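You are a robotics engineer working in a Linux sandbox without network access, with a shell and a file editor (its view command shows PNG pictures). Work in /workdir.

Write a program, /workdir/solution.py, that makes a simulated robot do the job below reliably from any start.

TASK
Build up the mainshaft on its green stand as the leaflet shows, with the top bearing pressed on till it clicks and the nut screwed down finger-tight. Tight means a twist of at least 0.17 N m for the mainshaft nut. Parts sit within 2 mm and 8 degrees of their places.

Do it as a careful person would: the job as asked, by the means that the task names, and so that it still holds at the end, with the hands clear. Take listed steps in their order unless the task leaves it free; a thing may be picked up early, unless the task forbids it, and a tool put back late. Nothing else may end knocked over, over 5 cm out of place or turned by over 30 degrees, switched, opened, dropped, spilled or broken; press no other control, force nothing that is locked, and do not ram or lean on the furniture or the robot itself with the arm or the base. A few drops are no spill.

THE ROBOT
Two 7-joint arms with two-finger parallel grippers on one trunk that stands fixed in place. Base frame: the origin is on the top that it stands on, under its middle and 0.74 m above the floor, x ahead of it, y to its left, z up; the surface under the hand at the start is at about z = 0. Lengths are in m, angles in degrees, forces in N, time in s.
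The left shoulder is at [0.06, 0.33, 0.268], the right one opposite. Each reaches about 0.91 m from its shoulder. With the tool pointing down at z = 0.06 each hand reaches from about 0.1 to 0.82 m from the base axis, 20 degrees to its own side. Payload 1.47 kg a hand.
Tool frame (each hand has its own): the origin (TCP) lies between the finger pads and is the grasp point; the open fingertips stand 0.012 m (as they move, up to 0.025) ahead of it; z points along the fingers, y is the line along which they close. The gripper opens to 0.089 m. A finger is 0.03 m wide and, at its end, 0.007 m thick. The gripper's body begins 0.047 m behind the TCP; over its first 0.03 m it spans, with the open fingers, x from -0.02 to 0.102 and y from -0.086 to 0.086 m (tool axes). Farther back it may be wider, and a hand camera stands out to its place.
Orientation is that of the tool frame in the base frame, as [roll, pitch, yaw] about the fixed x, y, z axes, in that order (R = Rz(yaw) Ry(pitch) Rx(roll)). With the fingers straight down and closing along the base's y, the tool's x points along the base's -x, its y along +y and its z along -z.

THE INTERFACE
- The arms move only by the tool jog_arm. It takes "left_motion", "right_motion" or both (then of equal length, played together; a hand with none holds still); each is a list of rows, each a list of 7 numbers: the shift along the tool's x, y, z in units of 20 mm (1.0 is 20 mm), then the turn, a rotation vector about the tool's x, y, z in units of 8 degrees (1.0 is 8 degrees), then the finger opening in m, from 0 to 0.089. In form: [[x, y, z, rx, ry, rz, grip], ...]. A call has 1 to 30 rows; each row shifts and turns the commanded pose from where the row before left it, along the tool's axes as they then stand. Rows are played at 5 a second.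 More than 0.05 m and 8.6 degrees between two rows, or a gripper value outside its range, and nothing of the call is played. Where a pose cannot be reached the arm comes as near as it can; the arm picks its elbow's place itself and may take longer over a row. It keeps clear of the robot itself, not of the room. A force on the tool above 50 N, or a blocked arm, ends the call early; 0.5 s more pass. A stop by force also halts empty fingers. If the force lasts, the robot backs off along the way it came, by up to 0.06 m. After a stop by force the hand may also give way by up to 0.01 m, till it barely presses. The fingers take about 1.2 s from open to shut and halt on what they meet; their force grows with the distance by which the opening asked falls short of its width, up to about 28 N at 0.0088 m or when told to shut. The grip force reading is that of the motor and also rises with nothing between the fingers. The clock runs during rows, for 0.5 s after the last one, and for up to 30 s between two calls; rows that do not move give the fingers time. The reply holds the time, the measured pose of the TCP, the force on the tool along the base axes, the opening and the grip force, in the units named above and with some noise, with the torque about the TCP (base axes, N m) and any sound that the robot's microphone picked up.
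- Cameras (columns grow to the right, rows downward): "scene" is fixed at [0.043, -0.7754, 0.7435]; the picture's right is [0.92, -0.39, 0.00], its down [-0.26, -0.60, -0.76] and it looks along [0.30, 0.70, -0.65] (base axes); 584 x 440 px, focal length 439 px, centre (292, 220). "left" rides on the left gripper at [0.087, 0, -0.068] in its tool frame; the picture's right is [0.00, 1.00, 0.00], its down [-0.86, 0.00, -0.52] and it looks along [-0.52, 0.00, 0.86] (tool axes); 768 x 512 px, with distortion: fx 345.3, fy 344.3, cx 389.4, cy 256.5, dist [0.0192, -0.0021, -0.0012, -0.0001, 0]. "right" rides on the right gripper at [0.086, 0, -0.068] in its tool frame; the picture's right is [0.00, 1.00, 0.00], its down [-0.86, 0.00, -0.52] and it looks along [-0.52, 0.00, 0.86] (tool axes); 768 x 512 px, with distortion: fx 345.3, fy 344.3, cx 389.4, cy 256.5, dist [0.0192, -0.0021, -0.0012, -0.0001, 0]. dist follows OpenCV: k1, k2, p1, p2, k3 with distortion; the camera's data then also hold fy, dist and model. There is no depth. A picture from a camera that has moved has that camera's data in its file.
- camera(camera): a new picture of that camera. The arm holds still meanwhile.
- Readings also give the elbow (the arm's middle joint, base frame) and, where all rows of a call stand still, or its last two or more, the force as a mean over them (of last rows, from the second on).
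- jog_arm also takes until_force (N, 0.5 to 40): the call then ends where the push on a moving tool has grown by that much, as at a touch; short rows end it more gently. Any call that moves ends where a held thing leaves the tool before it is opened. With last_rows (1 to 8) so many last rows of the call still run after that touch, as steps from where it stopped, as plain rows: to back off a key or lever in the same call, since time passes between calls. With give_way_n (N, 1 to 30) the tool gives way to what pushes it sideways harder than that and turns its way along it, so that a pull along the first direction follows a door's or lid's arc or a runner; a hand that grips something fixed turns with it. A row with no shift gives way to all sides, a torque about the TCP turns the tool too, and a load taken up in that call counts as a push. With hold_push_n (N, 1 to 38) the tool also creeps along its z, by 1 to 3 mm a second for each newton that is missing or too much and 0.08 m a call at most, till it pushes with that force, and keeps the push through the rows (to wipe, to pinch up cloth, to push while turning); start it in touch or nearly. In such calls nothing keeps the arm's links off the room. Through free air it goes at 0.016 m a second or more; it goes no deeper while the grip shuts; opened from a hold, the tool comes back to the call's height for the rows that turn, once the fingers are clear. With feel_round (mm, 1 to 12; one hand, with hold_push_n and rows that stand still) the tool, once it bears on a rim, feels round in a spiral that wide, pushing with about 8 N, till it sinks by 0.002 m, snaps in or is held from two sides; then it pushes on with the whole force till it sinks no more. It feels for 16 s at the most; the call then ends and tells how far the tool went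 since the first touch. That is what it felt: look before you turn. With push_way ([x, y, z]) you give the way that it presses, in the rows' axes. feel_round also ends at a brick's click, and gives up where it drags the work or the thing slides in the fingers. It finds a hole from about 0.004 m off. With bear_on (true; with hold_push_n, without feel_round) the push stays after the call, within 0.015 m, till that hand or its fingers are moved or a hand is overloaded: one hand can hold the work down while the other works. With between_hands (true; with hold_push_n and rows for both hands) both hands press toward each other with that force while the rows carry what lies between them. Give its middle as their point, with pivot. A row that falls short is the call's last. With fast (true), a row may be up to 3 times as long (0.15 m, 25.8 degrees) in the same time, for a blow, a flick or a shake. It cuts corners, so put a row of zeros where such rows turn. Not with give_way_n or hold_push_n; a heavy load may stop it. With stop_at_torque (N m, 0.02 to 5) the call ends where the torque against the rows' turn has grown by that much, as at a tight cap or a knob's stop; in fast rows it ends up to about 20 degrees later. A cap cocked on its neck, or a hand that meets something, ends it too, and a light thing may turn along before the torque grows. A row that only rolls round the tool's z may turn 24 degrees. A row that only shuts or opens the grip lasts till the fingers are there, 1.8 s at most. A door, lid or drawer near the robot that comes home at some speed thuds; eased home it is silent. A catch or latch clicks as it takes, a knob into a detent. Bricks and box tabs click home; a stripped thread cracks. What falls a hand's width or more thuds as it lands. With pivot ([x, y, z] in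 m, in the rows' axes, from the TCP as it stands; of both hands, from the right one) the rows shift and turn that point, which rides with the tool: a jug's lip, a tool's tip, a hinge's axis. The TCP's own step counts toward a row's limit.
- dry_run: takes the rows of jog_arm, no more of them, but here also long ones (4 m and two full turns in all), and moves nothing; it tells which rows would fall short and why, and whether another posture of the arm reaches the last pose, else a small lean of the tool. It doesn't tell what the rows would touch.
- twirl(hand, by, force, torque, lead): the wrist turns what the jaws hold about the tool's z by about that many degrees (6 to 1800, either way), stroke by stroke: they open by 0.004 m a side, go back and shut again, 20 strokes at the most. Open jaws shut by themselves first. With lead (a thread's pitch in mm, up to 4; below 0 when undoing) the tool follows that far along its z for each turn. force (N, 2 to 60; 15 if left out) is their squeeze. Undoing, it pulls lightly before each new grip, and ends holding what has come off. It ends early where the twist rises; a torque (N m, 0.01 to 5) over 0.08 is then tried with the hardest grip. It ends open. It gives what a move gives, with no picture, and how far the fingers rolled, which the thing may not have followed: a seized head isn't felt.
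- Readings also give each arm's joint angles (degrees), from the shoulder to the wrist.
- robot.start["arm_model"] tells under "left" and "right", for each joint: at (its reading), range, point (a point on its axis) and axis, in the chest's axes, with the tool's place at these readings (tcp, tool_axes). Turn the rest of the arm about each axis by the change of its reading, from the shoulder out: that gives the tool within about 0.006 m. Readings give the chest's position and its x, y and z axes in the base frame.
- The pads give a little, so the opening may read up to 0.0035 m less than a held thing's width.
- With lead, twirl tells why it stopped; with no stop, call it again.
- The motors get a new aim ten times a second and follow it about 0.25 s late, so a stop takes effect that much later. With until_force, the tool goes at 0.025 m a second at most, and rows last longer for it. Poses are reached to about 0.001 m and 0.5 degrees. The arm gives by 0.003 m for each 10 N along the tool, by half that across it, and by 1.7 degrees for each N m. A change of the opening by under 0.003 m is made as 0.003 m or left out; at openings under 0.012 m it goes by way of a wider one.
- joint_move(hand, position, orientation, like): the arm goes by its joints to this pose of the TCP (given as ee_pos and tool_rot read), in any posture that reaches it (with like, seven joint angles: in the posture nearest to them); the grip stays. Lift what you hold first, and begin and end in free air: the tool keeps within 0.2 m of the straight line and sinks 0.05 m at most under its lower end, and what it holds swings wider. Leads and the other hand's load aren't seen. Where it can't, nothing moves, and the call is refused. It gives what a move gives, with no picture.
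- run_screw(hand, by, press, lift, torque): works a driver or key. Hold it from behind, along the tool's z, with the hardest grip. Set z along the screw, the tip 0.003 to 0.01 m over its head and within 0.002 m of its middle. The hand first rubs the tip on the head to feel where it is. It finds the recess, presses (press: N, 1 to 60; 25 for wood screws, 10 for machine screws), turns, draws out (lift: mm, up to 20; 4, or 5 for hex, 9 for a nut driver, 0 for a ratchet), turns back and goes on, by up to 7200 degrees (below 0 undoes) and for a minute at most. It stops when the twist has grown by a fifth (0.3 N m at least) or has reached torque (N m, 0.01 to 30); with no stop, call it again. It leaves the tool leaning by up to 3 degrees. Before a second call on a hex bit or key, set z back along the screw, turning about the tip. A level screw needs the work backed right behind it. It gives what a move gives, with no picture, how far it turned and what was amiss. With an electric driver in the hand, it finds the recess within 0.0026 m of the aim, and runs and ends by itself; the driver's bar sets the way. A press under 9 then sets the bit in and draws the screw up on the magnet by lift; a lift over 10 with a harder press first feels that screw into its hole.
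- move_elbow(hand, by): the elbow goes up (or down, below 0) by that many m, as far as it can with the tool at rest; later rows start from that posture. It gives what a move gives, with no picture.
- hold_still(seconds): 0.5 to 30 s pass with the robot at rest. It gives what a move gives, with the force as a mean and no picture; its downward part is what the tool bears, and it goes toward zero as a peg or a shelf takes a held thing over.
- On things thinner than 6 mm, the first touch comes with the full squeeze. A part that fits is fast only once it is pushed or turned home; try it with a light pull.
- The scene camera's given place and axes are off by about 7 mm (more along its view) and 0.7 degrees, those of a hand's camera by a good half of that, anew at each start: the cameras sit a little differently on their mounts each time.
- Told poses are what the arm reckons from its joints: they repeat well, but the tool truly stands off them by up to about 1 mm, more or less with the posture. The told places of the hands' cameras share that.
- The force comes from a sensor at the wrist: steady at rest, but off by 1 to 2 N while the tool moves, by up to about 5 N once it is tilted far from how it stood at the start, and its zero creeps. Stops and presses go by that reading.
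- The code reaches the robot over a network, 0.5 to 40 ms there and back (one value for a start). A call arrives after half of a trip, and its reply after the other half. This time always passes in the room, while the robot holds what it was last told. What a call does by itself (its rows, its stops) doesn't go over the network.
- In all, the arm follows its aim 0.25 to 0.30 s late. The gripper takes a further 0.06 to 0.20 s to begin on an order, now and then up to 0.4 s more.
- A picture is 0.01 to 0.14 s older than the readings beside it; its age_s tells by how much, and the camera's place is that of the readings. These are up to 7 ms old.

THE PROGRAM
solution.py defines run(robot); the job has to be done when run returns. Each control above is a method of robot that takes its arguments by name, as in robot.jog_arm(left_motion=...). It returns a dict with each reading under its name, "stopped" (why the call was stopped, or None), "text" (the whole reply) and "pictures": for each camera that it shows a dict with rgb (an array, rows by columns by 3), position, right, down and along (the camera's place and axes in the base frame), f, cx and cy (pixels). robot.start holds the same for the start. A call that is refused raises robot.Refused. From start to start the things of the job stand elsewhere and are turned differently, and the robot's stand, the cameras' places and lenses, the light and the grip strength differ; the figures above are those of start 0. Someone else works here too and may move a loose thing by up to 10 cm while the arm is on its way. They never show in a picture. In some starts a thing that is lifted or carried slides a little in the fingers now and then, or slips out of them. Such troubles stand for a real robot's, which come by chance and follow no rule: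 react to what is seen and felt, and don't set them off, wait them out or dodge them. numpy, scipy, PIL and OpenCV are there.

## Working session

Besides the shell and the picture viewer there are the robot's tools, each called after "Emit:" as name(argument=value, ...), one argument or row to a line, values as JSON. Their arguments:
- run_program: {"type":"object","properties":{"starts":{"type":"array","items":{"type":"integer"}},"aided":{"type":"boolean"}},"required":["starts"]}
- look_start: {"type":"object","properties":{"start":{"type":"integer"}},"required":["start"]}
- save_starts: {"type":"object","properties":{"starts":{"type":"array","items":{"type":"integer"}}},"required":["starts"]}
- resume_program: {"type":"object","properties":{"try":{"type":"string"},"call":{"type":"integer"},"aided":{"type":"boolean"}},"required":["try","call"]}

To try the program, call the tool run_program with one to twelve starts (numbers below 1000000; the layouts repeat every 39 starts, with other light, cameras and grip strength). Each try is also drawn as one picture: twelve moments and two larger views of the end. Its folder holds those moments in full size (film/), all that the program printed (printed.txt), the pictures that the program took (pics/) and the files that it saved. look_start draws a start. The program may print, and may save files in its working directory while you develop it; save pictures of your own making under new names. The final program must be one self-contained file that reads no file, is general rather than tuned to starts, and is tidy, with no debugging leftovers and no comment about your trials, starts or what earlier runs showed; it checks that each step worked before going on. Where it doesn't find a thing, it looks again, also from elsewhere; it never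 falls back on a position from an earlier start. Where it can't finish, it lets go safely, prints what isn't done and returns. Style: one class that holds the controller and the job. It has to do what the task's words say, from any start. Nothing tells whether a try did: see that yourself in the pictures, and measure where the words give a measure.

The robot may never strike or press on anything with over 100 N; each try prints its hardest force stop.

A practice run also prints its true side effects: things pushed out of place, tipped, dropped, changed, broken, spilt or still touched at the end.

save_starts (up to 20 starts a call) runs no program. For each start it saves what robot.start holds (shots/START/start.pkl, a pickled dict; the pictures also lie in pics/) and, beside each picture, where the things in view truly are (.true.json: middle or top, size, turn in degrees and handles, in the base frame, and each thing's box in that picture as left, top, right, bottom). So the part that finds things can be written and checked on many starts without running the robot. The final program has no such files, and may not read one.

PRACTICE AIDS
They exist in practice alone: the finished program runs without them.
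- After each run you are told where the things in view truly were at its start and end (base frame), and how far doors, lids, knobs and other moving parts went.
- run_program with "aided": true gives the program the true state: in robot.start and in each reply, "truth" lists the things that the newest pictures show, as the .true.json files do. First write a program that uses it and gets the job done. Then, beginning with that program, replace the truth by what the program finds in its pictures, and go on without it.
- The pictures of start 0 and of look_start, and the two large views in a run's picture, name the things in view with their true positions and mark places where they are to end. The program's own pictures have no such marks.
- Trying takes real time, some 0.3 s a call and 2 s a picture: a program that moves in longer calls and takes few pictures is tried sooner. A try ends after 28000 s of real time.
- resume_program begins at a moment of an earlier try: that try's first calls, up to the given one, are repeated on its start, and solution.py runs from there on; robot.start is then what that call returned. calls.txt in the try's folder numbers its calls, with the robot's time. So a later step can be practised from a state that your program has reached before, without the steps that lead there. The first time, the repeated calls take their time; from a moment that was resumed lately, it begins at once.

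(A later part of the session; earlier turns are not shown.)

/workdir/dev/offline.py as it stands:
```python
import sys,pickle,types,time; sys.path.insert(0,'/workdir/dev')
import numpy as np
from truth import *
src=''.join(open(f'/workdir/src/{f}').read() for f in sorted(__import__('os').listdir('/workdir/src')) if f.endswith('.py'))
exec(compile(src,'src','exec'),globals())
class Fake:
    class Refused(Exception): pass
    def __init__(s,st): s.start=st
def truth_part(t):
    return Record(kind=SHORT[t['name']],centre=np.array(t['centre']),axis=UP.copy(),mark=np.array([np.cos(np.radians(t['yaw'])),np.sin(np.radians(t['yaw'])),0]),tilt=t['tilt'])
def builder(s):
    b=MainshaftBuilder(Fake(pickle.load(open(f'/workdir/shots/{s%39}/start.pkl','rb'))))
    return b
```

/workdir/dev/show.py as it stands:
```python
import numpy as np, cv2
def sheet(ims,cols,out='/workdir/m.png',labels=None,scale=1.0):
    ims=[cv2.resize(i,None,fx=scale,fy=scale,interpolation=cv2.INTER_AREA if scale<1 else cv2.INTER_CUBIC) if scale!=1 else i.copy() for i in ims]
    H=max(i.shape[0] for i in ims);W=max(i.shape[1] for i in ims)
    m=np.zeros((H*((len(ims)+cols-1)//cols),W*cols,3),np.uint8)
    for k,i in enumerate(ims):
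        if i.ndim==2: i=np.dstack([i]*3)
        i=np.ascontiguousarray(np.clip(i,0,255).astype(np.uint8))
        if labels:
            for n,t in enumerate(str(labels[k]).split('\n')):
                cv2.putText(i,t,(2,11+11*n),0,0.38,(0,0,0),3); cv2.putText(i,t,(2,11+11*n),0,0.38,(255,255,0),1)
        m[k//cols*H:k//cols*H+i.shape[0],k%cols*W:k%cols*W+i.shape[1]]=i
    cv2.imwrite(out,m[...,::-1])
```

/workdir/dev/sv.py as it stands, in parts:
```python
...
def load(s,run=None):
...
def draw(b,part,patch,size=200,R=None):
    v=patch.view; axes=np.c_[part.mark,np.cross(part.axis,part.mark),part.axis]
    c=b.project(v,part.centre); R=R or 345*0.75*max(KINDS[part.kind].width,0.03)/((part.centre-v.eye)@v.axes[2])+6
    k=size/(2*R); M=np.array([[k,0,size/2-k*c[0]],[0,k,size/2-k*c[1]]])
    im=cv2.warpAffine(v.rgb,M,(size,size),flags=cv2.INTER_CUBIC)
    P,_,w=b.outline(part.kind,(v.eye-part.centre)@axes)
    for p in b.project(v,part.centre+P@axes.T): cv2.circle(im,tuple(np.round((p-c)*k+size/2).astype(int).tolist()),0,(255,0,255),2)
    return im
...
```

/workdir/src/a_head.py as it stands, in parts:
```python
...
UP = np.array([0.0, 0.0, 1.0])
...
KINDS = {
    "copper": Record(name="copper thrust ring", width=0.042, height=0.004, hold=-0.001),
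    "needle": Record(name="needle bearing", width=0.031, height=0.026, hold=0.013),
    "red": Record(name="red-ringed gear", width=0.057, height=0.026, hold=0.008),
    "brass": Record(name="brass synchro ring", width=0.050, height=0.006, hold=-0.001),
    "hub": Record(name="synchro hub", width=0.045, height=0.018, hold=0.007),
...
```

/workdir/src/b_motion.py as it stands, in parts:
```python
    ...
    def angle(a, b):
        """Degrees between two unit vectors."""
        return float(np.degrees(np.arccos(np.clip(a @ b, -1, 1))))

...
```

```bash
cd /workdir; f(){ grep -v -e ' sight ' -e '^plan' -e closed -e STOP -e '^tip' -e '#.* held' $1 | sed 's/stopped in row . (.* hand): //; s/; the commanded pose is now the measured one//; s/it sank and bears again, or is held from two sides/SANK/' | cut -c1-170; }; f runs/022_start23/log.txt; echo; f runs/022_start4/log.txt | head -90
```

```text
== copper 0.0
survey 28 views 81.8 {'left': (True, array([-3.3, -1.2, -3.4,  4. , -1.4,  5.9])), 'right': (True, array([ 3.3,  0.4, -4.8,  0.5, -0.5,  2. ]))} 2 boards
  blue 232 -467 12 t0 0.96; bearing 375 -439 7 t0 0.93; brass 240 70 20 t0 0.86; yellow 258 161 18 t0 0.86; washer 325 240 19 t0 0.83; red 415 -19 13 t0 0.83; copper 254 
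     held [ 0.3 -0.  20.8] -> [-0.2 -0.  20.8] pitch -0.0 -> -0.5
     PEEK copper r off [0.  1.  0.2] tool xy [ 0.9 -0.5] tilt 1 yaw -74.0
  lower 142.3 -> 172.5 r 279.9 -49.2 195.3 TOUCH F [-0.1, -0.3, 0.3] 0.0 w 0.0404 27.9 
     PEEK copper r off [0.  2.  0.5] tool xy [ 1.7 -1. ] tilt 1 yaw -75.0
  felt -> 138.4 r 279.2 -51.1 161.2 SANK F [-0.9, -1.2, 1.7] -0.01 w 0.0404 27.8 ['the right tool went since the first touch: [-0.0008, -0.0019, -0.0341]']
  lower 142.3 -> 142.4 r 279.8 -50.2 165.1  F [-0.5, 0.0, -0.2] 0.0 w 0.0404 27.7 
  #3 on shaft copper [279.2 -50.   57. ] tilt 2 score 0.83
== needle 141.3
     held [ 6.1  0.  24.2] -> [ 5.1 -0.  25.2] pitch 14.9 -> 15.8
     PEEK needle r off [0.  1.  1.3] tool xy [ 0.8 -0.5] tilt 1 yaw -47.0
  lower 126.2 -> 172.0 r 281.3 -47.8 210.7 TOUCH F [-0.3, 0.1, 0.9] 0.0 w 0.03 28.0 
     PEEK needle r off [1. 2. 1.] tool xy [ 2.1 -0.1] tilt 2 yaw -47.0
  felt -> 122.1 r 280.7 -49.8 160.8 SANK F [-0.2, 0.2, 1.2] 0.0 w 0.03 27.5 ['the right tool went since the first touch: [-0.0006, -0.0022, -0.0496]']
  lower 126.5 -> 126.0 r 280.3 -50.1 164.7  F [-0.5, 0.3, -0.1] 0.0 w 0.03 28.0 
  #7 on shaft needle [279.4 -50.8  70.7] tilt 2 score 0.63
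== red 175.1
     held [-0.7 -0.  16.8] -> [-1.2 -0.  17.3] pitch 0.1 -> 0.5
     PEEK red l off [0.  0.  0.6] tool xy [0. 0.] tilt 0 yaw -128.0
  lower 134.8 -> 134.4 l 281.3 -51.1 164.7  F [-0.1, -0.1, -2.5] 0.0 w 0.0564 27.8 
  #11 on shaft red [281.1 -51.   70.1] tilt 2 score 0.74
== brass 211.3
     held [-0.2 -0.  18.7] -> [ 0.3 -0.  18.5] pitch 0.1 -> 0.1
     PEEK brass l off [1.  0.  0.2] tool xy [ 0.5 -0.9] tilt 1 yaw -72.0
  lower 143.5 -> 145.2 l 280.7 -49.7 166.7  F [0.1, -0.1, -0.4] 0.0 w 0.0492 28.3 
  #15 on shaft brass [280.4 -51.   81.2] tilt 2 score 0.72
== hub 241.1
Mishap: the synchro hub is not where it was seen.
== hub 246.9
survey 16 views 294.5 {'left': (True, array([-3.3, -1.2, -3.4,  4. , -1.4,  5.9])), 'right': (True, array([ 3.3,  0.4, -4.8,  0.5, -0.5,  2. ]))} 2 boards
  blue 233 -467 12 t0 0.97; bearing 375 -438 7 t0 0.93; yellow 258 161 18 t0 0.93; washer 325 240 19 t0 0.87; brass 341 -247 20 t0 0.83; needle 360 120 22 t0 0.77; spacer
     held [ 0.5  0.  21. ] -> [-0.5  0.  20.4] pitch 0.2 -> 1.2
     PEEK hub r off [ 0.  0. -1.] tool xy [0. 0.] tilt 1 yaw -56.0
  lower 135.7 -> 174.0 r 280.7 -48.6 203.4 TOUCH F [-0.3, -0.2, -1.0] 0.0 w 0.0452 28.5 
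  lower 135.7 -> 169.7 r 279.9 -49.0 199.1 TOUCH F [-0.3, -0.4, -1.2] 0.01 w 0.0452 28.1 
  lower 135.7 -> 171.8 r 280.9 -49.5 201.2 TOUCH F [0.2, 0.0, -0.3] 0.0 w 0.0452 27.9 
  lower 135.7 -> 135.8 r 280.2 -48.9 165.2  F [-1.6, -2.1, -0.9] 0.0 w 0.0452 28.2 
  #21 on shaft hub [279.8 -49.5  93.8] tilt 0 score 0.35
== shift 360.9
     held [ 6.2  0.  21.7] -> [ 6.6 -0.  21.5] pitch 14.9 -> 14.9
     PEEK shift l off [ 1.   0.  -0.4] tool xy [ 0.5 -0.9] tilt 0 yaw 122.0
  lower 131.2 -> 130.4 l 279.6 -48.7 164.9  F [-0.1, -0.7, -1.6] -0.01 w 0.06 27.7 
  #25 on shaft shift [281.4 -49.7  93.8] tilt 1 score 0.68
== brass 399.4
     held [ 0.4 -0.  18.7] -> [ 0.8 -0.  18.4] pitch 0.1 -> 0.3
     PEEK brass r off [ 0.   1.  -0.5] tool xy [ 0.9 -0.5] tilt 0 yaw 22.0
  lower 143.7 -> 144.8 r 279.4 -51.4 166.2  F [-0.4, 0.0, -0.2] 0.0 w 0.05 27.9 
  #29 on shaft brass [279.7 -50.7 104.3] tilt 2 score 0.68
== needle 433.0
     held [ 0.1 -0.  24.6] -> [-0.4 -0.  25.1] pitch -0.0 -> -0.4
     PEEK needle l off [1.  0.  0.7] tool xy [ 0.5 -0.9] tilt 0 yaw 118.0
  lower 126.9 -> 128.1 l 280.9 -50.5 166.2  F [-2.2, 1.9, 0.7] 0.0 w 0.0308 28.3 
  #33 on shaft needle [280.7 -50.  116.4] tilt 1 score 0.53
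== blue 467.6
     held [ 3.4  0.  23.8] -> [ 3.9  0.  23.3] pitch 8.1 -> 8.0
     PEEK blue r off [ 0.   1.  -0.5] tool xy [ 0.9 -0.5] tilt 0 yaw 48.0
  lower 129.6 -> 128.3 r 279.0 -52.0 164.5  F [-0.4, -0.1, -1.8] 0.01 w 0.0508 27.9 
  #37 on shaft blue [280.  -50.  115.5] tilt 1 score 0.90
== yellow 499.6
     held [ 0.4  0.  20.6] -> [ 0.  -0.  20.3] pitch 0.1 -> -0.0
     PEEK yellow l off [ 0.   0.  -0.1] tool xy [0. 0.] tilt 0 yaw 150.0
  lower 136.2 -> 173.2 l 281.3 -49.4 202.0 TOUCH F [-0.1, 0.0, -2.0] 0.01 w 0.0472 28.0 
  lower 136.2 -> 173.4 l 281.2 -50.3 202.2 TOUCH F [0.0, 0.1, -1.7] 0.01 w 0.0472 28.1 
  lower 136.2 -> 173.3 l 280.3 -50.2 202.1 TOUCH F [-0.1, 0.0, -2.0] 0.0 w 0.0472 28.1 
  lower 136.2 -> 172.9 l 281.0 -50.1 201.7 TOUCH F [-0.3, -0.1, -2.0] 0.0 w 0.0472 28.1 
  lower 136.2 -> 172.1 l 280.9 -49.9 200.9 TOUCH F [-0.2, 0.1, -1.9] 0.01 w 0.0472 27.6 
  lower 136.2 -> 172.1 l 280.7 -50.0 200.9 TOUCH F [-0.2, 0.0, -2.4] 0.01 w 0.0472 28.0 
     PEEK yellow l off [1.  0.  0.4] tool xy [ 0.4 -0.9] tilt 2 yaw 142.0
  felt -> 168.7 l 279.7 -49.3 197.5 SANK F [1.2, -0.7, -0.7] 0.03 w 0.0472 28.3 ['the left tool went since the first touch: [-0.0009, 0.0006, -0.0006]']
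  lower 136.2 -> 168.8 l 279.8 -49.3 197.5 TOUCH F [0.7, -0.6, -1.5] 0.01 w 0.0472 28.0 
  lower 136.2 -> 171.5 l 279.8 -49.4 200.3 TOUCH F [0.4, 0.0, -1.7] 0.0 w 0.0472 27.9 
  lower 136.2 -> 173.3 l 280.0 -48.6 202.0 TOUCH F [-0.2, 0.3, -2.0] 0.01 w 0.0472 27.8 
  lower 136.2 -> 136.0 l 279.4 -49.3 164.7  F [0.2, -0.1, -2.1] 0.01 w 0.0472 28.1 
  #41 on shaft yellow [280.9 -50.3 137.9] tilt 1 score 0.90
== spacer 580.0
     held [ 0.2  0.  21.3] -> [-0.2 -0.  21.2] pitch 0.1 -> 0.1
     PEEK spacer l off [ 1.   0.  -0.4] tool xy [ 0.5 -0.9] tilt 0 yaw 18.0
  lower 143.0 -> 145.2 l 280.6 -50.3 172.4 TOUCH F [-0.2, 0.1, 0.2] 0.0 w 0.0332 28.4 
  #45 on shaft spacer [281.2 -49.3 150.8] tilt 1 score 0.80
== green 607.9
     held [ 0.1  0.  21.4] -> [ 0.2 -0.  21.2] pitch 0.2 -> -0.0
     PEEK green l off [ 1.   0.  -0.4] tool xy [ 0.5 -0.9] tilt 0 yaw 50.0
  lower 155.0 -> 173.3 l 280.5 -50.3 202.0 TOUCH F [-0.1, 0.1, 0.4] 0.0 w 0.0396 28.2 
  lower 155.0 -> 173.2 l 280.9 -49.9 201.9 TOUCH F [-0.3, 0.0, -0.1] 0.0 w 0.0396 28.0 
  lower 155.0 -> 172.4 l 280.6 -49.7 201.1 TOUCH F [-0.6, -0.5, -1.1] 0.01 w 0.0392 27.7 
  lower 155.0 -> 172.7 l 280.8 -50.2 201.4 TOUCH F [-0.6, 0.2, -0.3] 0.0 w 0.0392 28.1 
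  lower 155.0 -> 157.7 l 280.5 -49.6 186.4 TOUCH F [-0.2, -0.1, -1.2] 0.01 w 0.0392 27.9 
  #49 on shaft green [281.  -49.8 164.9] tilt 2 score 0.76
== bearing 658.6
     held [ 0.4 -0.  19.2] -> [ 0.7 -0.  19.2] pitch 0.1 -> -0.2
     PEEK bearing r off [0.  1.  0.5] tool xy [ 0.9 -0.5] tilt 0 yaw 92.0
  lower 171.0 -> 174.5 r 279.3 -50.8 200.7 TOUCH F [-0.6, -1.1, 1.1] 0.01 w 0.0467 27.3 
  #53 on shaft bearing [279.6 -49.7 181.4] tilt 1 score 0.83
  on bearing r 279.5 -49.7 213.4 TOUCH F [-0.8, -0.8, 1.4] 0.02 w 0.0232 0.0 
   ['heard: snap'] 696.9
  pressed r 280.1 -49.0 211.4  F [-7.0, -9.0, 25.7] 0.01 w 0.0256 3.1 ['heard: snap']
  #54 on shaft bearing [279.6 -50.3 180.4] tilt 1 score 0.81
== washer 701.9
     held [-0.3  0.  22.2] -> [-0.6 -0.  21.9] pitch -0.0 -> -3.2
     PEEK washer l off [1.  0.  0.2] tool xy [ 0.5 -0.9] tilt 2 yaw 39.0
  lower 185.0 -> 189.3 l 280.6 -49.9 212.7 TOUCH F [-0.4, 0.5, 0.1] 0.01 w 0.0304 28.1 
  #58 on shaft washer [281.4 -50.1 190.5] tilt 3 score 0.57
== nut 735.2
     held [-0.1 -0.  20.9] -> [-0.4 -0.  20.7] pitch 0.0 -> 0.3
     PEEK nut l off [0.  0.  0.2] tool xy [0. 0.] tilt 0 yaw -70.0
  lower 188.0 -> 199.2 l 280.8 -50.2 226.4 TOUCH F [-0.1, 0.2, 0.4] 0.01 w 0.024 27.6 
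  #62 on shaft nut [280.6 -49.7 205.7] tilt 0 score 0.82
  twirl l 280.2 -50.0 222.5  F [0.1, -0.1, 0.0] 0.01 w 0.0372 0.1 ['fingers rolled: 1070.0', 'strokes: 7']
  twirl l 279.8 -49.9 219.8  F [0.1, 0.1, 0.0] 0.01 w 0.0372 0.1 ['fingers rolled: 900.0', 'strokes: 6']
  twirl l 280.2 -50.2 218.7 the twist at the wrist rose to the torque asked for F [-0.3, 0.0, -0.1] 0.01 w 0.0364 0.0 ['fingers rolled: 132.0', 'strokes: 3']
  #63 on shaft nut [281.  -49.6 196.9] tilt 1 score 0.61
The mainshaft is built up, with the bearing pressed home and the nut tight.
real 938 sim 927.1

== copper 0.0
survey 28 views 82.8 {'left': (True, array([-2.1, -3.7, -1.7,  7.9,  4. ,  2.1])), 'right': (True, array([ 4.6, -1.7, -1.6,  3.3, -0.2, -5.5]))} 2 boards
  blue 103 -243 12 t0 1.01; washer 340 188 19 t0 0.98; copper 240 -220 19 t0 0.97; yellow 416 -78 8 t0 0.96; brass 250 20 20 t0 0.96; spacer 202 190 11 t19 0.95; green 39
     held [ 5.4  0.  20.6] -> [ 4.7  0.  20.6] pitch 15.1 -> 14.7
     PEEK copper r off [2.  0.  0.2] tool xy [1.5 1.3] tilt 0 yaw -65.0
  lower 142.2 -> 172.3 r 279.9 -99.9 195.4 TOUCH F [-0.8, 0.4, -0.9] -0.02 w 0.0403 27.5 
     PEEK copper r off [ 1.   0.  -0.3] tool xy [0.7 0.6] tilt 0 yaw -65.0
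  felt -> 138.5 r 279.4 -100.1 161.6 SANK F [0.5, 0.0, 0.7] -0.02 w 0.0403 27.8 ['the right tool went since the first touch: [-0.0006, -0.0002, -0.0323]']
  lower 142.6 -> 142.8 r 279.1 -100.4 165.9  F [0.4, 0.4, -0.4] -0.02 w 0.0403 27.8 
  #3 on shaft copper [ 279.7 -100.1   57.6] tilt 3 score 0.93
== needle 138.6
     held [ 3.7 -0.  24.9] -> [ 2.8  0.  25.8] pitch 8.0 -> 7.4
     PEEK needle r off [2.  1.  1.3] tool xy [2.2 0.5] tilt 1 yaw -35.0
  lower 126.7 -> 172.3 r 280.4 -99.5 211.2 TOUCH F [0.2, 0.2, 0.4] 0.0 w 0.0301 28.3 
     PEEK needle r off [2.  1.  0.7] tool xy [2.2 0.5] tilt 0 yaw -35.0
  felt -> 123.1 r 278.3 -100.3 162.0 SANK F [0.2, 0.3, 0.6] -0.01 w 0.0301 27.5 ['the right tool went since the first touch: [-0.0025, -0.0008, -0.0491]']
  lower 127.0 -> 126.6 r 278.3 -100.4 165.5  F [0.2, 0.3, -0.3] -0.01 w 0.0301 28.1 
  #7 on shaft needle [ 279.8 -100.4   70.1] tilt 2 score 0.67
== red 174.4
     held [-0.2  0.  16.7] -> [ 0.4  0.  18.3] pitch -0.0 -> 0.5
     PEEK red l off [-2.   0.  -0.5] tool xy [-1.   1.7] tilt 0 yaw 97.0
  lower 133.8 -> 135.6 l 277.7 -98.8 166.9  F [0.0, 0.1, -2.6] 0.0 w 0.0563 28.2 
  #11 on shaft red [279.9 -99.1  70.3] tilt 3 score 0.86
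== brass 213.2
     held [-0.3 -0.  18.9] -> [ 0.2  0.  18.3] pitch -0.1 -> 0.3
     PEEK brass l off [-1.   0.  -0.1] tool xy [-0.5  0.9] tilt 0 yaw -74.0
  lower 143.7 -> 144.3 l 278.6 -99.3 165.6  F [0.0, 0.1, 0.1] 0.0 w 0.0486 27.3 
  #15 on shaft brass [277.9 -99.3  83.9] tilt 4 score 0.82
== hub 241.2
   ['heard: thud'] 261.1
Mishap: the synchro hub slipped out of the fingers.
== hub 262.5
survey 16 views 312.1 {'left': (True, array([-2.1, -3.7, -1.7,  7.9,  4. ,  2.1])), 'right': (True, array([ 4.6, -1.7, -1.6,  3.3, -0.2, -5.5]))} 2 boards
  blue 102 -243 12 t0 1.07; washer 340 188 19 t0 1.03; green 395 -181 16 t0 0.96; yellow 416 -78 8 t0 0.96; bearing 408 -433 15 t22 0.94; brass 325 -305 20 t0 0.90; space
  #18 on shaft hub [279.3 -98.   84.3] tilt 5 score 0.45
     held [-0.3 -0.  21.4] -> [-0.4  0.  21.5] pitch -0.1 -> 0.1
     PEEK hub r off [1.  1.  0.3] tool xy [1.4 0.4] tilt 0 yaw -164.0
  lower 134.5 -> 172.6 r 280.1 -99.8 203.1 TOUCH F [-0.3, 0.4, -0.8] 0.0 w 0.0442 27.9 
  lower 134.5 -> 173.5 r 280.4 -100.0 204.0 TOUCH F [0.0, 0.1, -1.4] -0.01 w 0.0442 28.0 
  lower 134.5 -> 173.0 r 280.7 -100.0 203.5 TOUCH F [-0.8, 0.2, 0.1] -0.01 w 0.0442 28.4 
  lower 134.5 -> 173.3 r 280.6 -99.7 203.8 TOUCH F [-0.9, -0.1, -0.5] -0.01 w 0.0442 28.1 
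  lower 134.5 -> 172.9 r 280.6 -99.8 203.4 TOUCH F [-3.0, 1.4, -1.7] -0.01 w 0.0442 28.3 
  lower 134.5 -> 174.4 r 280.5 -100.2 204.9 TOUCH F [-2.8, 1.7, -2.2] -0.01 w 0.0442 28.3 
     PEEK hub r off [ 1.   0.  -0.4] tool xy [0.6 0.8] tilt 0 yaw -173.0
  felt -> 173.1 r 277.9 -100.4 203.6  F [2.2, 2.7, 0.9] 0.01 w 0.0442 28.2 ['the right tool went since the first touch: [-0.0026, -0.0002, -0.0002]']
  lower 134.5 -> 173.2 r 278.0 -100.3 203.7 TOUCH F [1.7, 1.7, -1.9] 0.0 w 0.0442 28.1 
  lower 134.5 -> 172.7 r 279.9 -99.8 203.2 TOUCH F [0.3, 0.1, -1.4] 0.0 w 0.0442 27.8 
  lower 134.5 -> 173.5 r 280.5 -100.0 204.0 TOUCH F [-0.9, 0.2, -1.3] 0.0 w 0.0442 27.6 
  lower 134.5 -> 173.1 r 280.1 -99.7 203.6 TOUCH F [0.1, 0.1, -1.4] 0.0 w 0.0442 27.8 
  lower 134.5 -> 173.1 r 280.3 -100.3 203.6 TOUCH F [0.3, 0.2, -1.6] 0.0 w 0.0442 27.6 
  lower 134.5 -> 175.6 r 280.1 -100.3 206.1 TOUCH F [-0.7, 0.3, -1.4] -0.01 w 0.0442 27.9 
     PEEK hub r off [1.  0.  0.4] tool xy [0.4 0.9] tilt 1 yaw -158.0
  felt -> 169.2 r 279.3 -100.6 199.7 SANK F [0.2, 1.6, 0.6] 0.01 w 0.0442 28.0 ['the right tool went since the first touch: [-0.0009, 0.0, -0.0039]']
  lower 134.5 -> 168.8 r 279.3 -100.3 199.3 TOUCH F [0.4, 0.9, 0.7] 0.04 w 0.0442 27.8 
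     held [ 0.6  0.6 21.6] -> [-0.2  0.  21.4] pitch 0.1 -> -0.1
     PEEK hub r off [2. 0. 0.] tool xy [1.  1.7] tilt 0 yaw -164.0
  lower 134.6 -> 172.9 r 280.1 -99.5 203.3 TOUCH F [0.2, 0.2, -1.6] -0.01 w 0.0442 28.0 
  lower 134.6 -> 173.1 r 280.6 -100.3 203.5 TOUCH F [0.2, 0.1, -1.4] -0.01 w 0.0442 27.7 
  lower 134.6 -> 173.1 r 280.4 -99.9 203.5 TOUCH F [-0.1, 0.2, -1.3] -0.01 w 0.0442 28.2 
  lower 134.6 -> 172.9 r 280.2 -99.8 203.3 TOUCH F [-0.1, 0.3, -0.9] -0.01 w 0.0442 28.0 
  lower 134.6 -> 173.0 r 280.3 -100.1 203.4 TOUCH F [-1.1, 0.2, -0.3] 0.0 w 0.0442 27.5 
  lower 134.6 -> 173.4 r 280.5 -99.8 203.8 TOUCH F [-0.3, 0.6, -1.4] -0.02 w 0.0442 28.1 
     PEEK hub r off [ 1.   0.  -0.4] tool xy [0.5 0.8] tilt 1 yaw -167.0
  felt -> 170.9 r 279.0 -100.5 201.3 SANK F [0.4, 0.7, 0.7] 0.02 w 0.0442 27.2 ['the right tool went since the first touch: [-0.0015, -0.0004, -0.0021]']
  lower 134.6 -> 171.1 r 278.9 -100.6 201.5 TOUCH F [0.3, 0.6, -1.2] 0.0 w 0.0442 27.5 
  lower 134.6 -> 169.5 r 279.4 -100.6 199.9 TOUCH F [0.1, 0.0, -1.3] 0.0 w 0.0442 28.1 
  lower 134.6 -> 173.2 r 278.1 -100.2 203.6 TOUCH F [0.4, 0.6, -0.6] -0.01 w 0.0442 27.9 
  lower 134.6 -> 134.7 r 279.0 -100.8 165.1  F [0.4, 0.7, -1.4] 0.0 w 0.0442 28.1 
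  #23 on shaft hub [ 280.2 -100.    94.9] tilt 4 score 0.45
== shift 486.8
     held [-0.   0.  22.2] -> [-0.3  0.  21.7] pitch 0.2 -> 0.0
     PEEK shift l off [-1.   0.  -0.3] tool xy [-0.8  0.6] tilt 0 yaw 95.0
  lower 131.3 -> 133.1 l 279.2 -99.7 166.8  F [0.1, -0.5, -1.1] 0.02 w 0.0602 28.1 
  #27 on shaft shift [ 277.1 -100.6   94.8] tilt 3 score 0.42
== brass 527.7
     held [ 0.3  0.  18.7] -> [ 0.2  0.  18. ] pitch 0.2 -> 0.8
     PEEK brass r off [ 1.  -1.  -0.4] tool xy [0.1 1.4] tilt 1 yaw 16.0
  lower 144.1 -> 145.0 r 279.9 -100.9 166.0  F [0.5, 0.4, -0.5] 0.0 w 0.0499 28.1 
  #31 on shaft brass [ 280.6 -101.2  111.8] tilt 3 score 0.02
== needle 557.6
Mishap: the needle bearing is not where it was seen.
== needle 562.5
survey 16 views 618.0 {'left': (True, array([-2.1, -3.7, -1.7,  7.9,  4. ,  2.1])), 'right': (True, array([ 4.6, -1.7, -1.6,  3.3, -0.2, -5.5]))} 2 boards
  blue 103 -243 12 t0 1.04; green 396 -181 16 t0 0.97; washer 340 188 19 t0 0.97; yellow 416 -78 8 t0 0.96; bearing 408 -433 15 t22 0.89; spacer 202 190 11 t19 0.85; nut 
     held [ 0.2  0.  24.6] -> [-0.5  0.  25.4] pitch -0.1 -> -0.2
     PEEK needle r off [1.  1.  1.2] tool xy [1.2 0.8] tilt 0 yaw -176.0
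  lower 126.6 -> 166.6 r 279.4 -100.2 205.0 TOUCH F [-0.1, -0.1, -0.5] 0.0 w 0.0301 28.1 
     PEEK needle r off [0.  1.  0.4] tool xy [ 1.  -0.2] tilt 0 yaw -176.0
  felt -> 125.3 r 278.9 -101.0 163.7 SANK F [0.7, 0.5, 1.1] 0.0 w 0.0301 27.9 ['the right tool went since the first touch: [-0.0008, -0.0006, -0.0081]']
  lower 126.6 -> 126.0 r 278.8 -100.9 164.4  F [0.7, 0.3, -0.4] -0.01 w 0.0301 28.2 
```

```bash
cd /workdir; cat > dev/lg.sh <<'EOF'
grep -v -e ' sight ' -e '^plan' -e closed -e 'STOP.*sank' -e '#.* held' $1 | sed 's/stopped in row . (.* hand): //; s/; the commanded pose is now the measured one//; s/it sank and bears again, or is held from two sides/SANK/; s/np.float64//g; s/the .* tool went since the first touch//' | cut -c1-${2:-170}
EOF
cat > dev/fits.py <<'EOF'
import sys; sys.path.insert(0,'/workdir/dev')
from sv import *
from show import sheet
def getfits(run):
    L=pickle.load(open(glob.glob(f'/workdir/runs/{run}/log.pkl')[0],'rb'))
    return [(tag,Record(**f),Record(**v),t) for tag,f,v,t in L['fits']],L
if __name__=='__main__':
    b=builder(0); ims=[];labs=[]
    for arg in sys.argv[1:]:
        run,ids=arg.split(':'); F,_=getfits(run)
        for i in (range(len(F)) if ids=='all' else [k for k in range(len(F)) if ids in F[k][0]+' '+F[k][1].kind] if not ids[0].isdigit() else map(int,ids.split(','))):
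            tag,f,v,t=F[i]; ims.append(draw(b,f,Record(view=v),220,R=min(v.rgb.shape[0]/2,345*1.0*max(KINDS[f.kind].width,0.036)/((f.centre-v.eye)@v.axes[2])))); labs.append('%s #%d %s %s\n%.2f z%.1f t%.0f'%(run.split('start')[-1],i,tag,f.kind,f.score,f.centre[2]*1000,b.angle(f.axis,UP)))
    sheet(ims,6,labels=labs)
EOF
grep -h -e '^tip' runs/022_start4/log.txt | cut -c1-40; grep -B3 Mishap runs/022_start23/log.txt | cut -c1-120; sh dev/lg.sh runs/022_start4/log.txt | tail -n +92 | head -50; grep -B2 "needle bearing is not" runs/022_start4/log.txt | cut -c1-120
```

```text
tip left [278.5 -99.8 197.8] [np.float64
tip right [ 280.3 -100.3  197.8] [np.flo
plan left 180 0 0.018 0.24 [ 80. -23.  -0. 161.  -0.  42.  80.]
  #16 sight hub [115.9  37.4  10.2] tilt 1 score 0.54
  #17 sight hub [111.8  36.8  14.4] tilt 17 score 0.11
Mishap: the synchro hub is not where it was seen.
  felt -> 125.3 r 278.9 -101.0 163.7 SANK F [0.7, 0.5, 1.1] 0.0 w 0.0301 27.9 [': [-0.0008, -0.0006, -0.0081]']
  lower 126.6 -> 126.0 r 278.8 -100.9 164.4  F [0.7, 0.3, -0.4] -0.01 w 0.0301 28.2 
  #37 on shaft needle [279.9 -99.9 140.4] tilt 2 score 0.58
     held [ 0.4 -0.  24.4] -> [ 0.5  0.  25.7] pitch 0.1 -> 0.1
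     PEEK needle r off [ 0.   0.  -0.3] tool xy [0. 0.] tilt 1 yaw -173.0
  lower 126.3 -> 126.9 r 280.0 -100.5 165.6  F [-5.0, 4.6, 2.0] 0.01 w 0.0307 27.7 
  #39 on shaft needle [ 279.7 -100.6  138.8] tilt 3 score 0.60
     held [ 6.9  0.  23.9] -> [ 6.   0.  24.1] pitch 40.0 -> 40.7
     PEEK needle r off [ 1.   0.  -0.9] tool xy [0.6 0.6] tilt 0 yaw -172.0
  lower 125.0 -> 130.2 r 287.8 -93.2 165.3 TOUCH F [0.0, 0.9, -1.0] -0.07 w 0.0307 27.7 
  #41 on shaft needle [ 278.9 -100.9  138.7] tilt 2 score 0.63
     held [ 7.1  0.  24.3] -> [ 6.5  0.  24. ] pitch 40.1 -> 41.4
     PEEK needle r off [ 1.   0.  -0.5] tool xy [0.6 0.6] tilt 1 yaw -171.0
  lower 125.0 -> 127.8 r 287.5 -93.3 162.9 TOUCH F [-0.1, 0.1, -0.4] -0.06 w 0.0307 28.2 
  #43 on shaft needle [ 279.7 -100.9  140.1] tilt 2 score 0.62
     held [ 0.3  0.  24.7] -> [ 0.7  0.  25.5] pitch 0.2 -> 0.6
     PEEK needle r off [1.  0.  0.2] tool xy [0.8 0.6] tilt 1 yaw -170.0
  lower 126.6 -> 127.3 r 279.8 -100.4 165.8  F [-6.1, 1.9, 2.1] 0.02 w 0.0307 28.3 
Mishap: the needle bearing sticks on the shaft.
== needle 751.5
  #45 on shaft needle [ 279.2 -100.8  137.7] tilt 3 score 0.63
     held [ 7.9  0.  23.9] -> [ 6.6  0.  22.9] pitch 40.0 -> 40.2
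     PEEK needle r off [1.  0.  0.1] tool xy [0.6 0.6] tilt 1 yaw -169.0
  lower 125.0 -> 131.0 r 286.5 -94.0 165.6 TOUCH F [-0.2, 0.7, -0.2] -0.08 w 0.0307 27.3 
  #47 on shaft needle [ 279.6 -101.   139.9] tilt 1 score 0.59
     held [ 0.8  0.  24.7] -> [ 1.1  0.  25.8] pitch -0.0 -> -1.5
     PEEK needle r off [ 1.   0.  -0.1] tool xy [0.8 0.6] tilt 2 yaw -166.0
  lower 126.4 -> 126.9 r 278.7 -101.2 165.7  F [-6.6, 2.4, 1.7] 0.03 w 0.0307 28.1 
  #49 on shaft needle [ 279.5 -100.7  139. ] tilt 2 score 0.61
     held [ 6.6  0.  23.9] -> [ 6.  0. 24.] pitch 40.0 -> 41.2
     PEEK needle r off [ 1.   0.  -0.5] tool xy [0.6 0.6] tilt 1 yaw -165.0
  lower 125.0 -> 127.1 r 287.8 -93.0 161.9 TOUCH F [0.0, 0.6, 0.4] -0.07 w 0.0307 28.0 
  #51 on shaft needle [ 279.6 -100.4  140.1] tilt 2 score 0.54
     held [ 0.4  0.  25.2] -> [ 0.6  0.  26.6] pitch 0.1 -> 1.9
     PEEK needle r off [ 0.   0.  -0.1] tool xy [0. 0.] tilt 2 yaw -165.0
  lower 125.7 -> 126.3 r 280.4 -99.6 165.9  F [-5.8, 3.2, 1.9] 0.0 w 0.0307 28.0 
Mishap: the needle bearing sticks on the shaft.
== needle 837.2
  #53 on shaft needle [ 278.9 -101.1  136.5] tilt 3 score 0.64
     held [ 6.9  0.  23.7] -> [ 4.9  0.  21.9] pitch 40.2 -> 40.9
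     PEEK needle r off [ 1.   0.  -0.1] tool xy [0.6 0.6] tilt 1 yaw -165.0
  lower 125.0 -> 129.9 r 287.1 -93.8 162.5 TOUCH F [0.1, 0.6, -1.0] -0.03 w 0.0307 27.4 
  #55 on shaft needle [ 280.  -100.4  140.7] tilt 2 score 0.55
     held [ 0.5  0.  24.3] -> [ 0.6  0.  25.9] pitch 0.1 -> 1.1
     PEEK needle r off [ 1.   0.  -0.4] tool xy [0.8 0.6] tilt 1 yaw -164.0
  lower 126.3 -> 126.8 r 280.1 -99.8 165.7  F [-5.8, 2.7, 2.5] 0.0 w 0.0307 28.1 
  #57 on shaft needle [ 280.1 -100.7  139.9] tilt 2 score 0.63
     held [ 0.3  0.  25.2] -> [ 0.2  0.  26.6] pitch -0.0 -> 1.5
     PEEK needle r off [1.  0.  0.3] tool xy [0.8 0.6] tilt 0 yaw -163.0
  lower 125.6 -> 126.5 r 280.5 -99.7 166.1  F [-4.8, 3.8, 1.6] -0.02 w 0.0307 28.1 
  #32 sight needle [ 286.6 -519.3    8.6] tilt 7 score 0.73
  #33 sight needle [ 286.3 -521.     9.2] tilt 4 score 0.05
Mishap: the needle bearing is not where it was seen.
```

```bash
cd /workdir; python dev/fits.py 022_start23:16,17,18,19,21 022_start4:15,18,23,27,31,32,33
```

```text
(no output)
```

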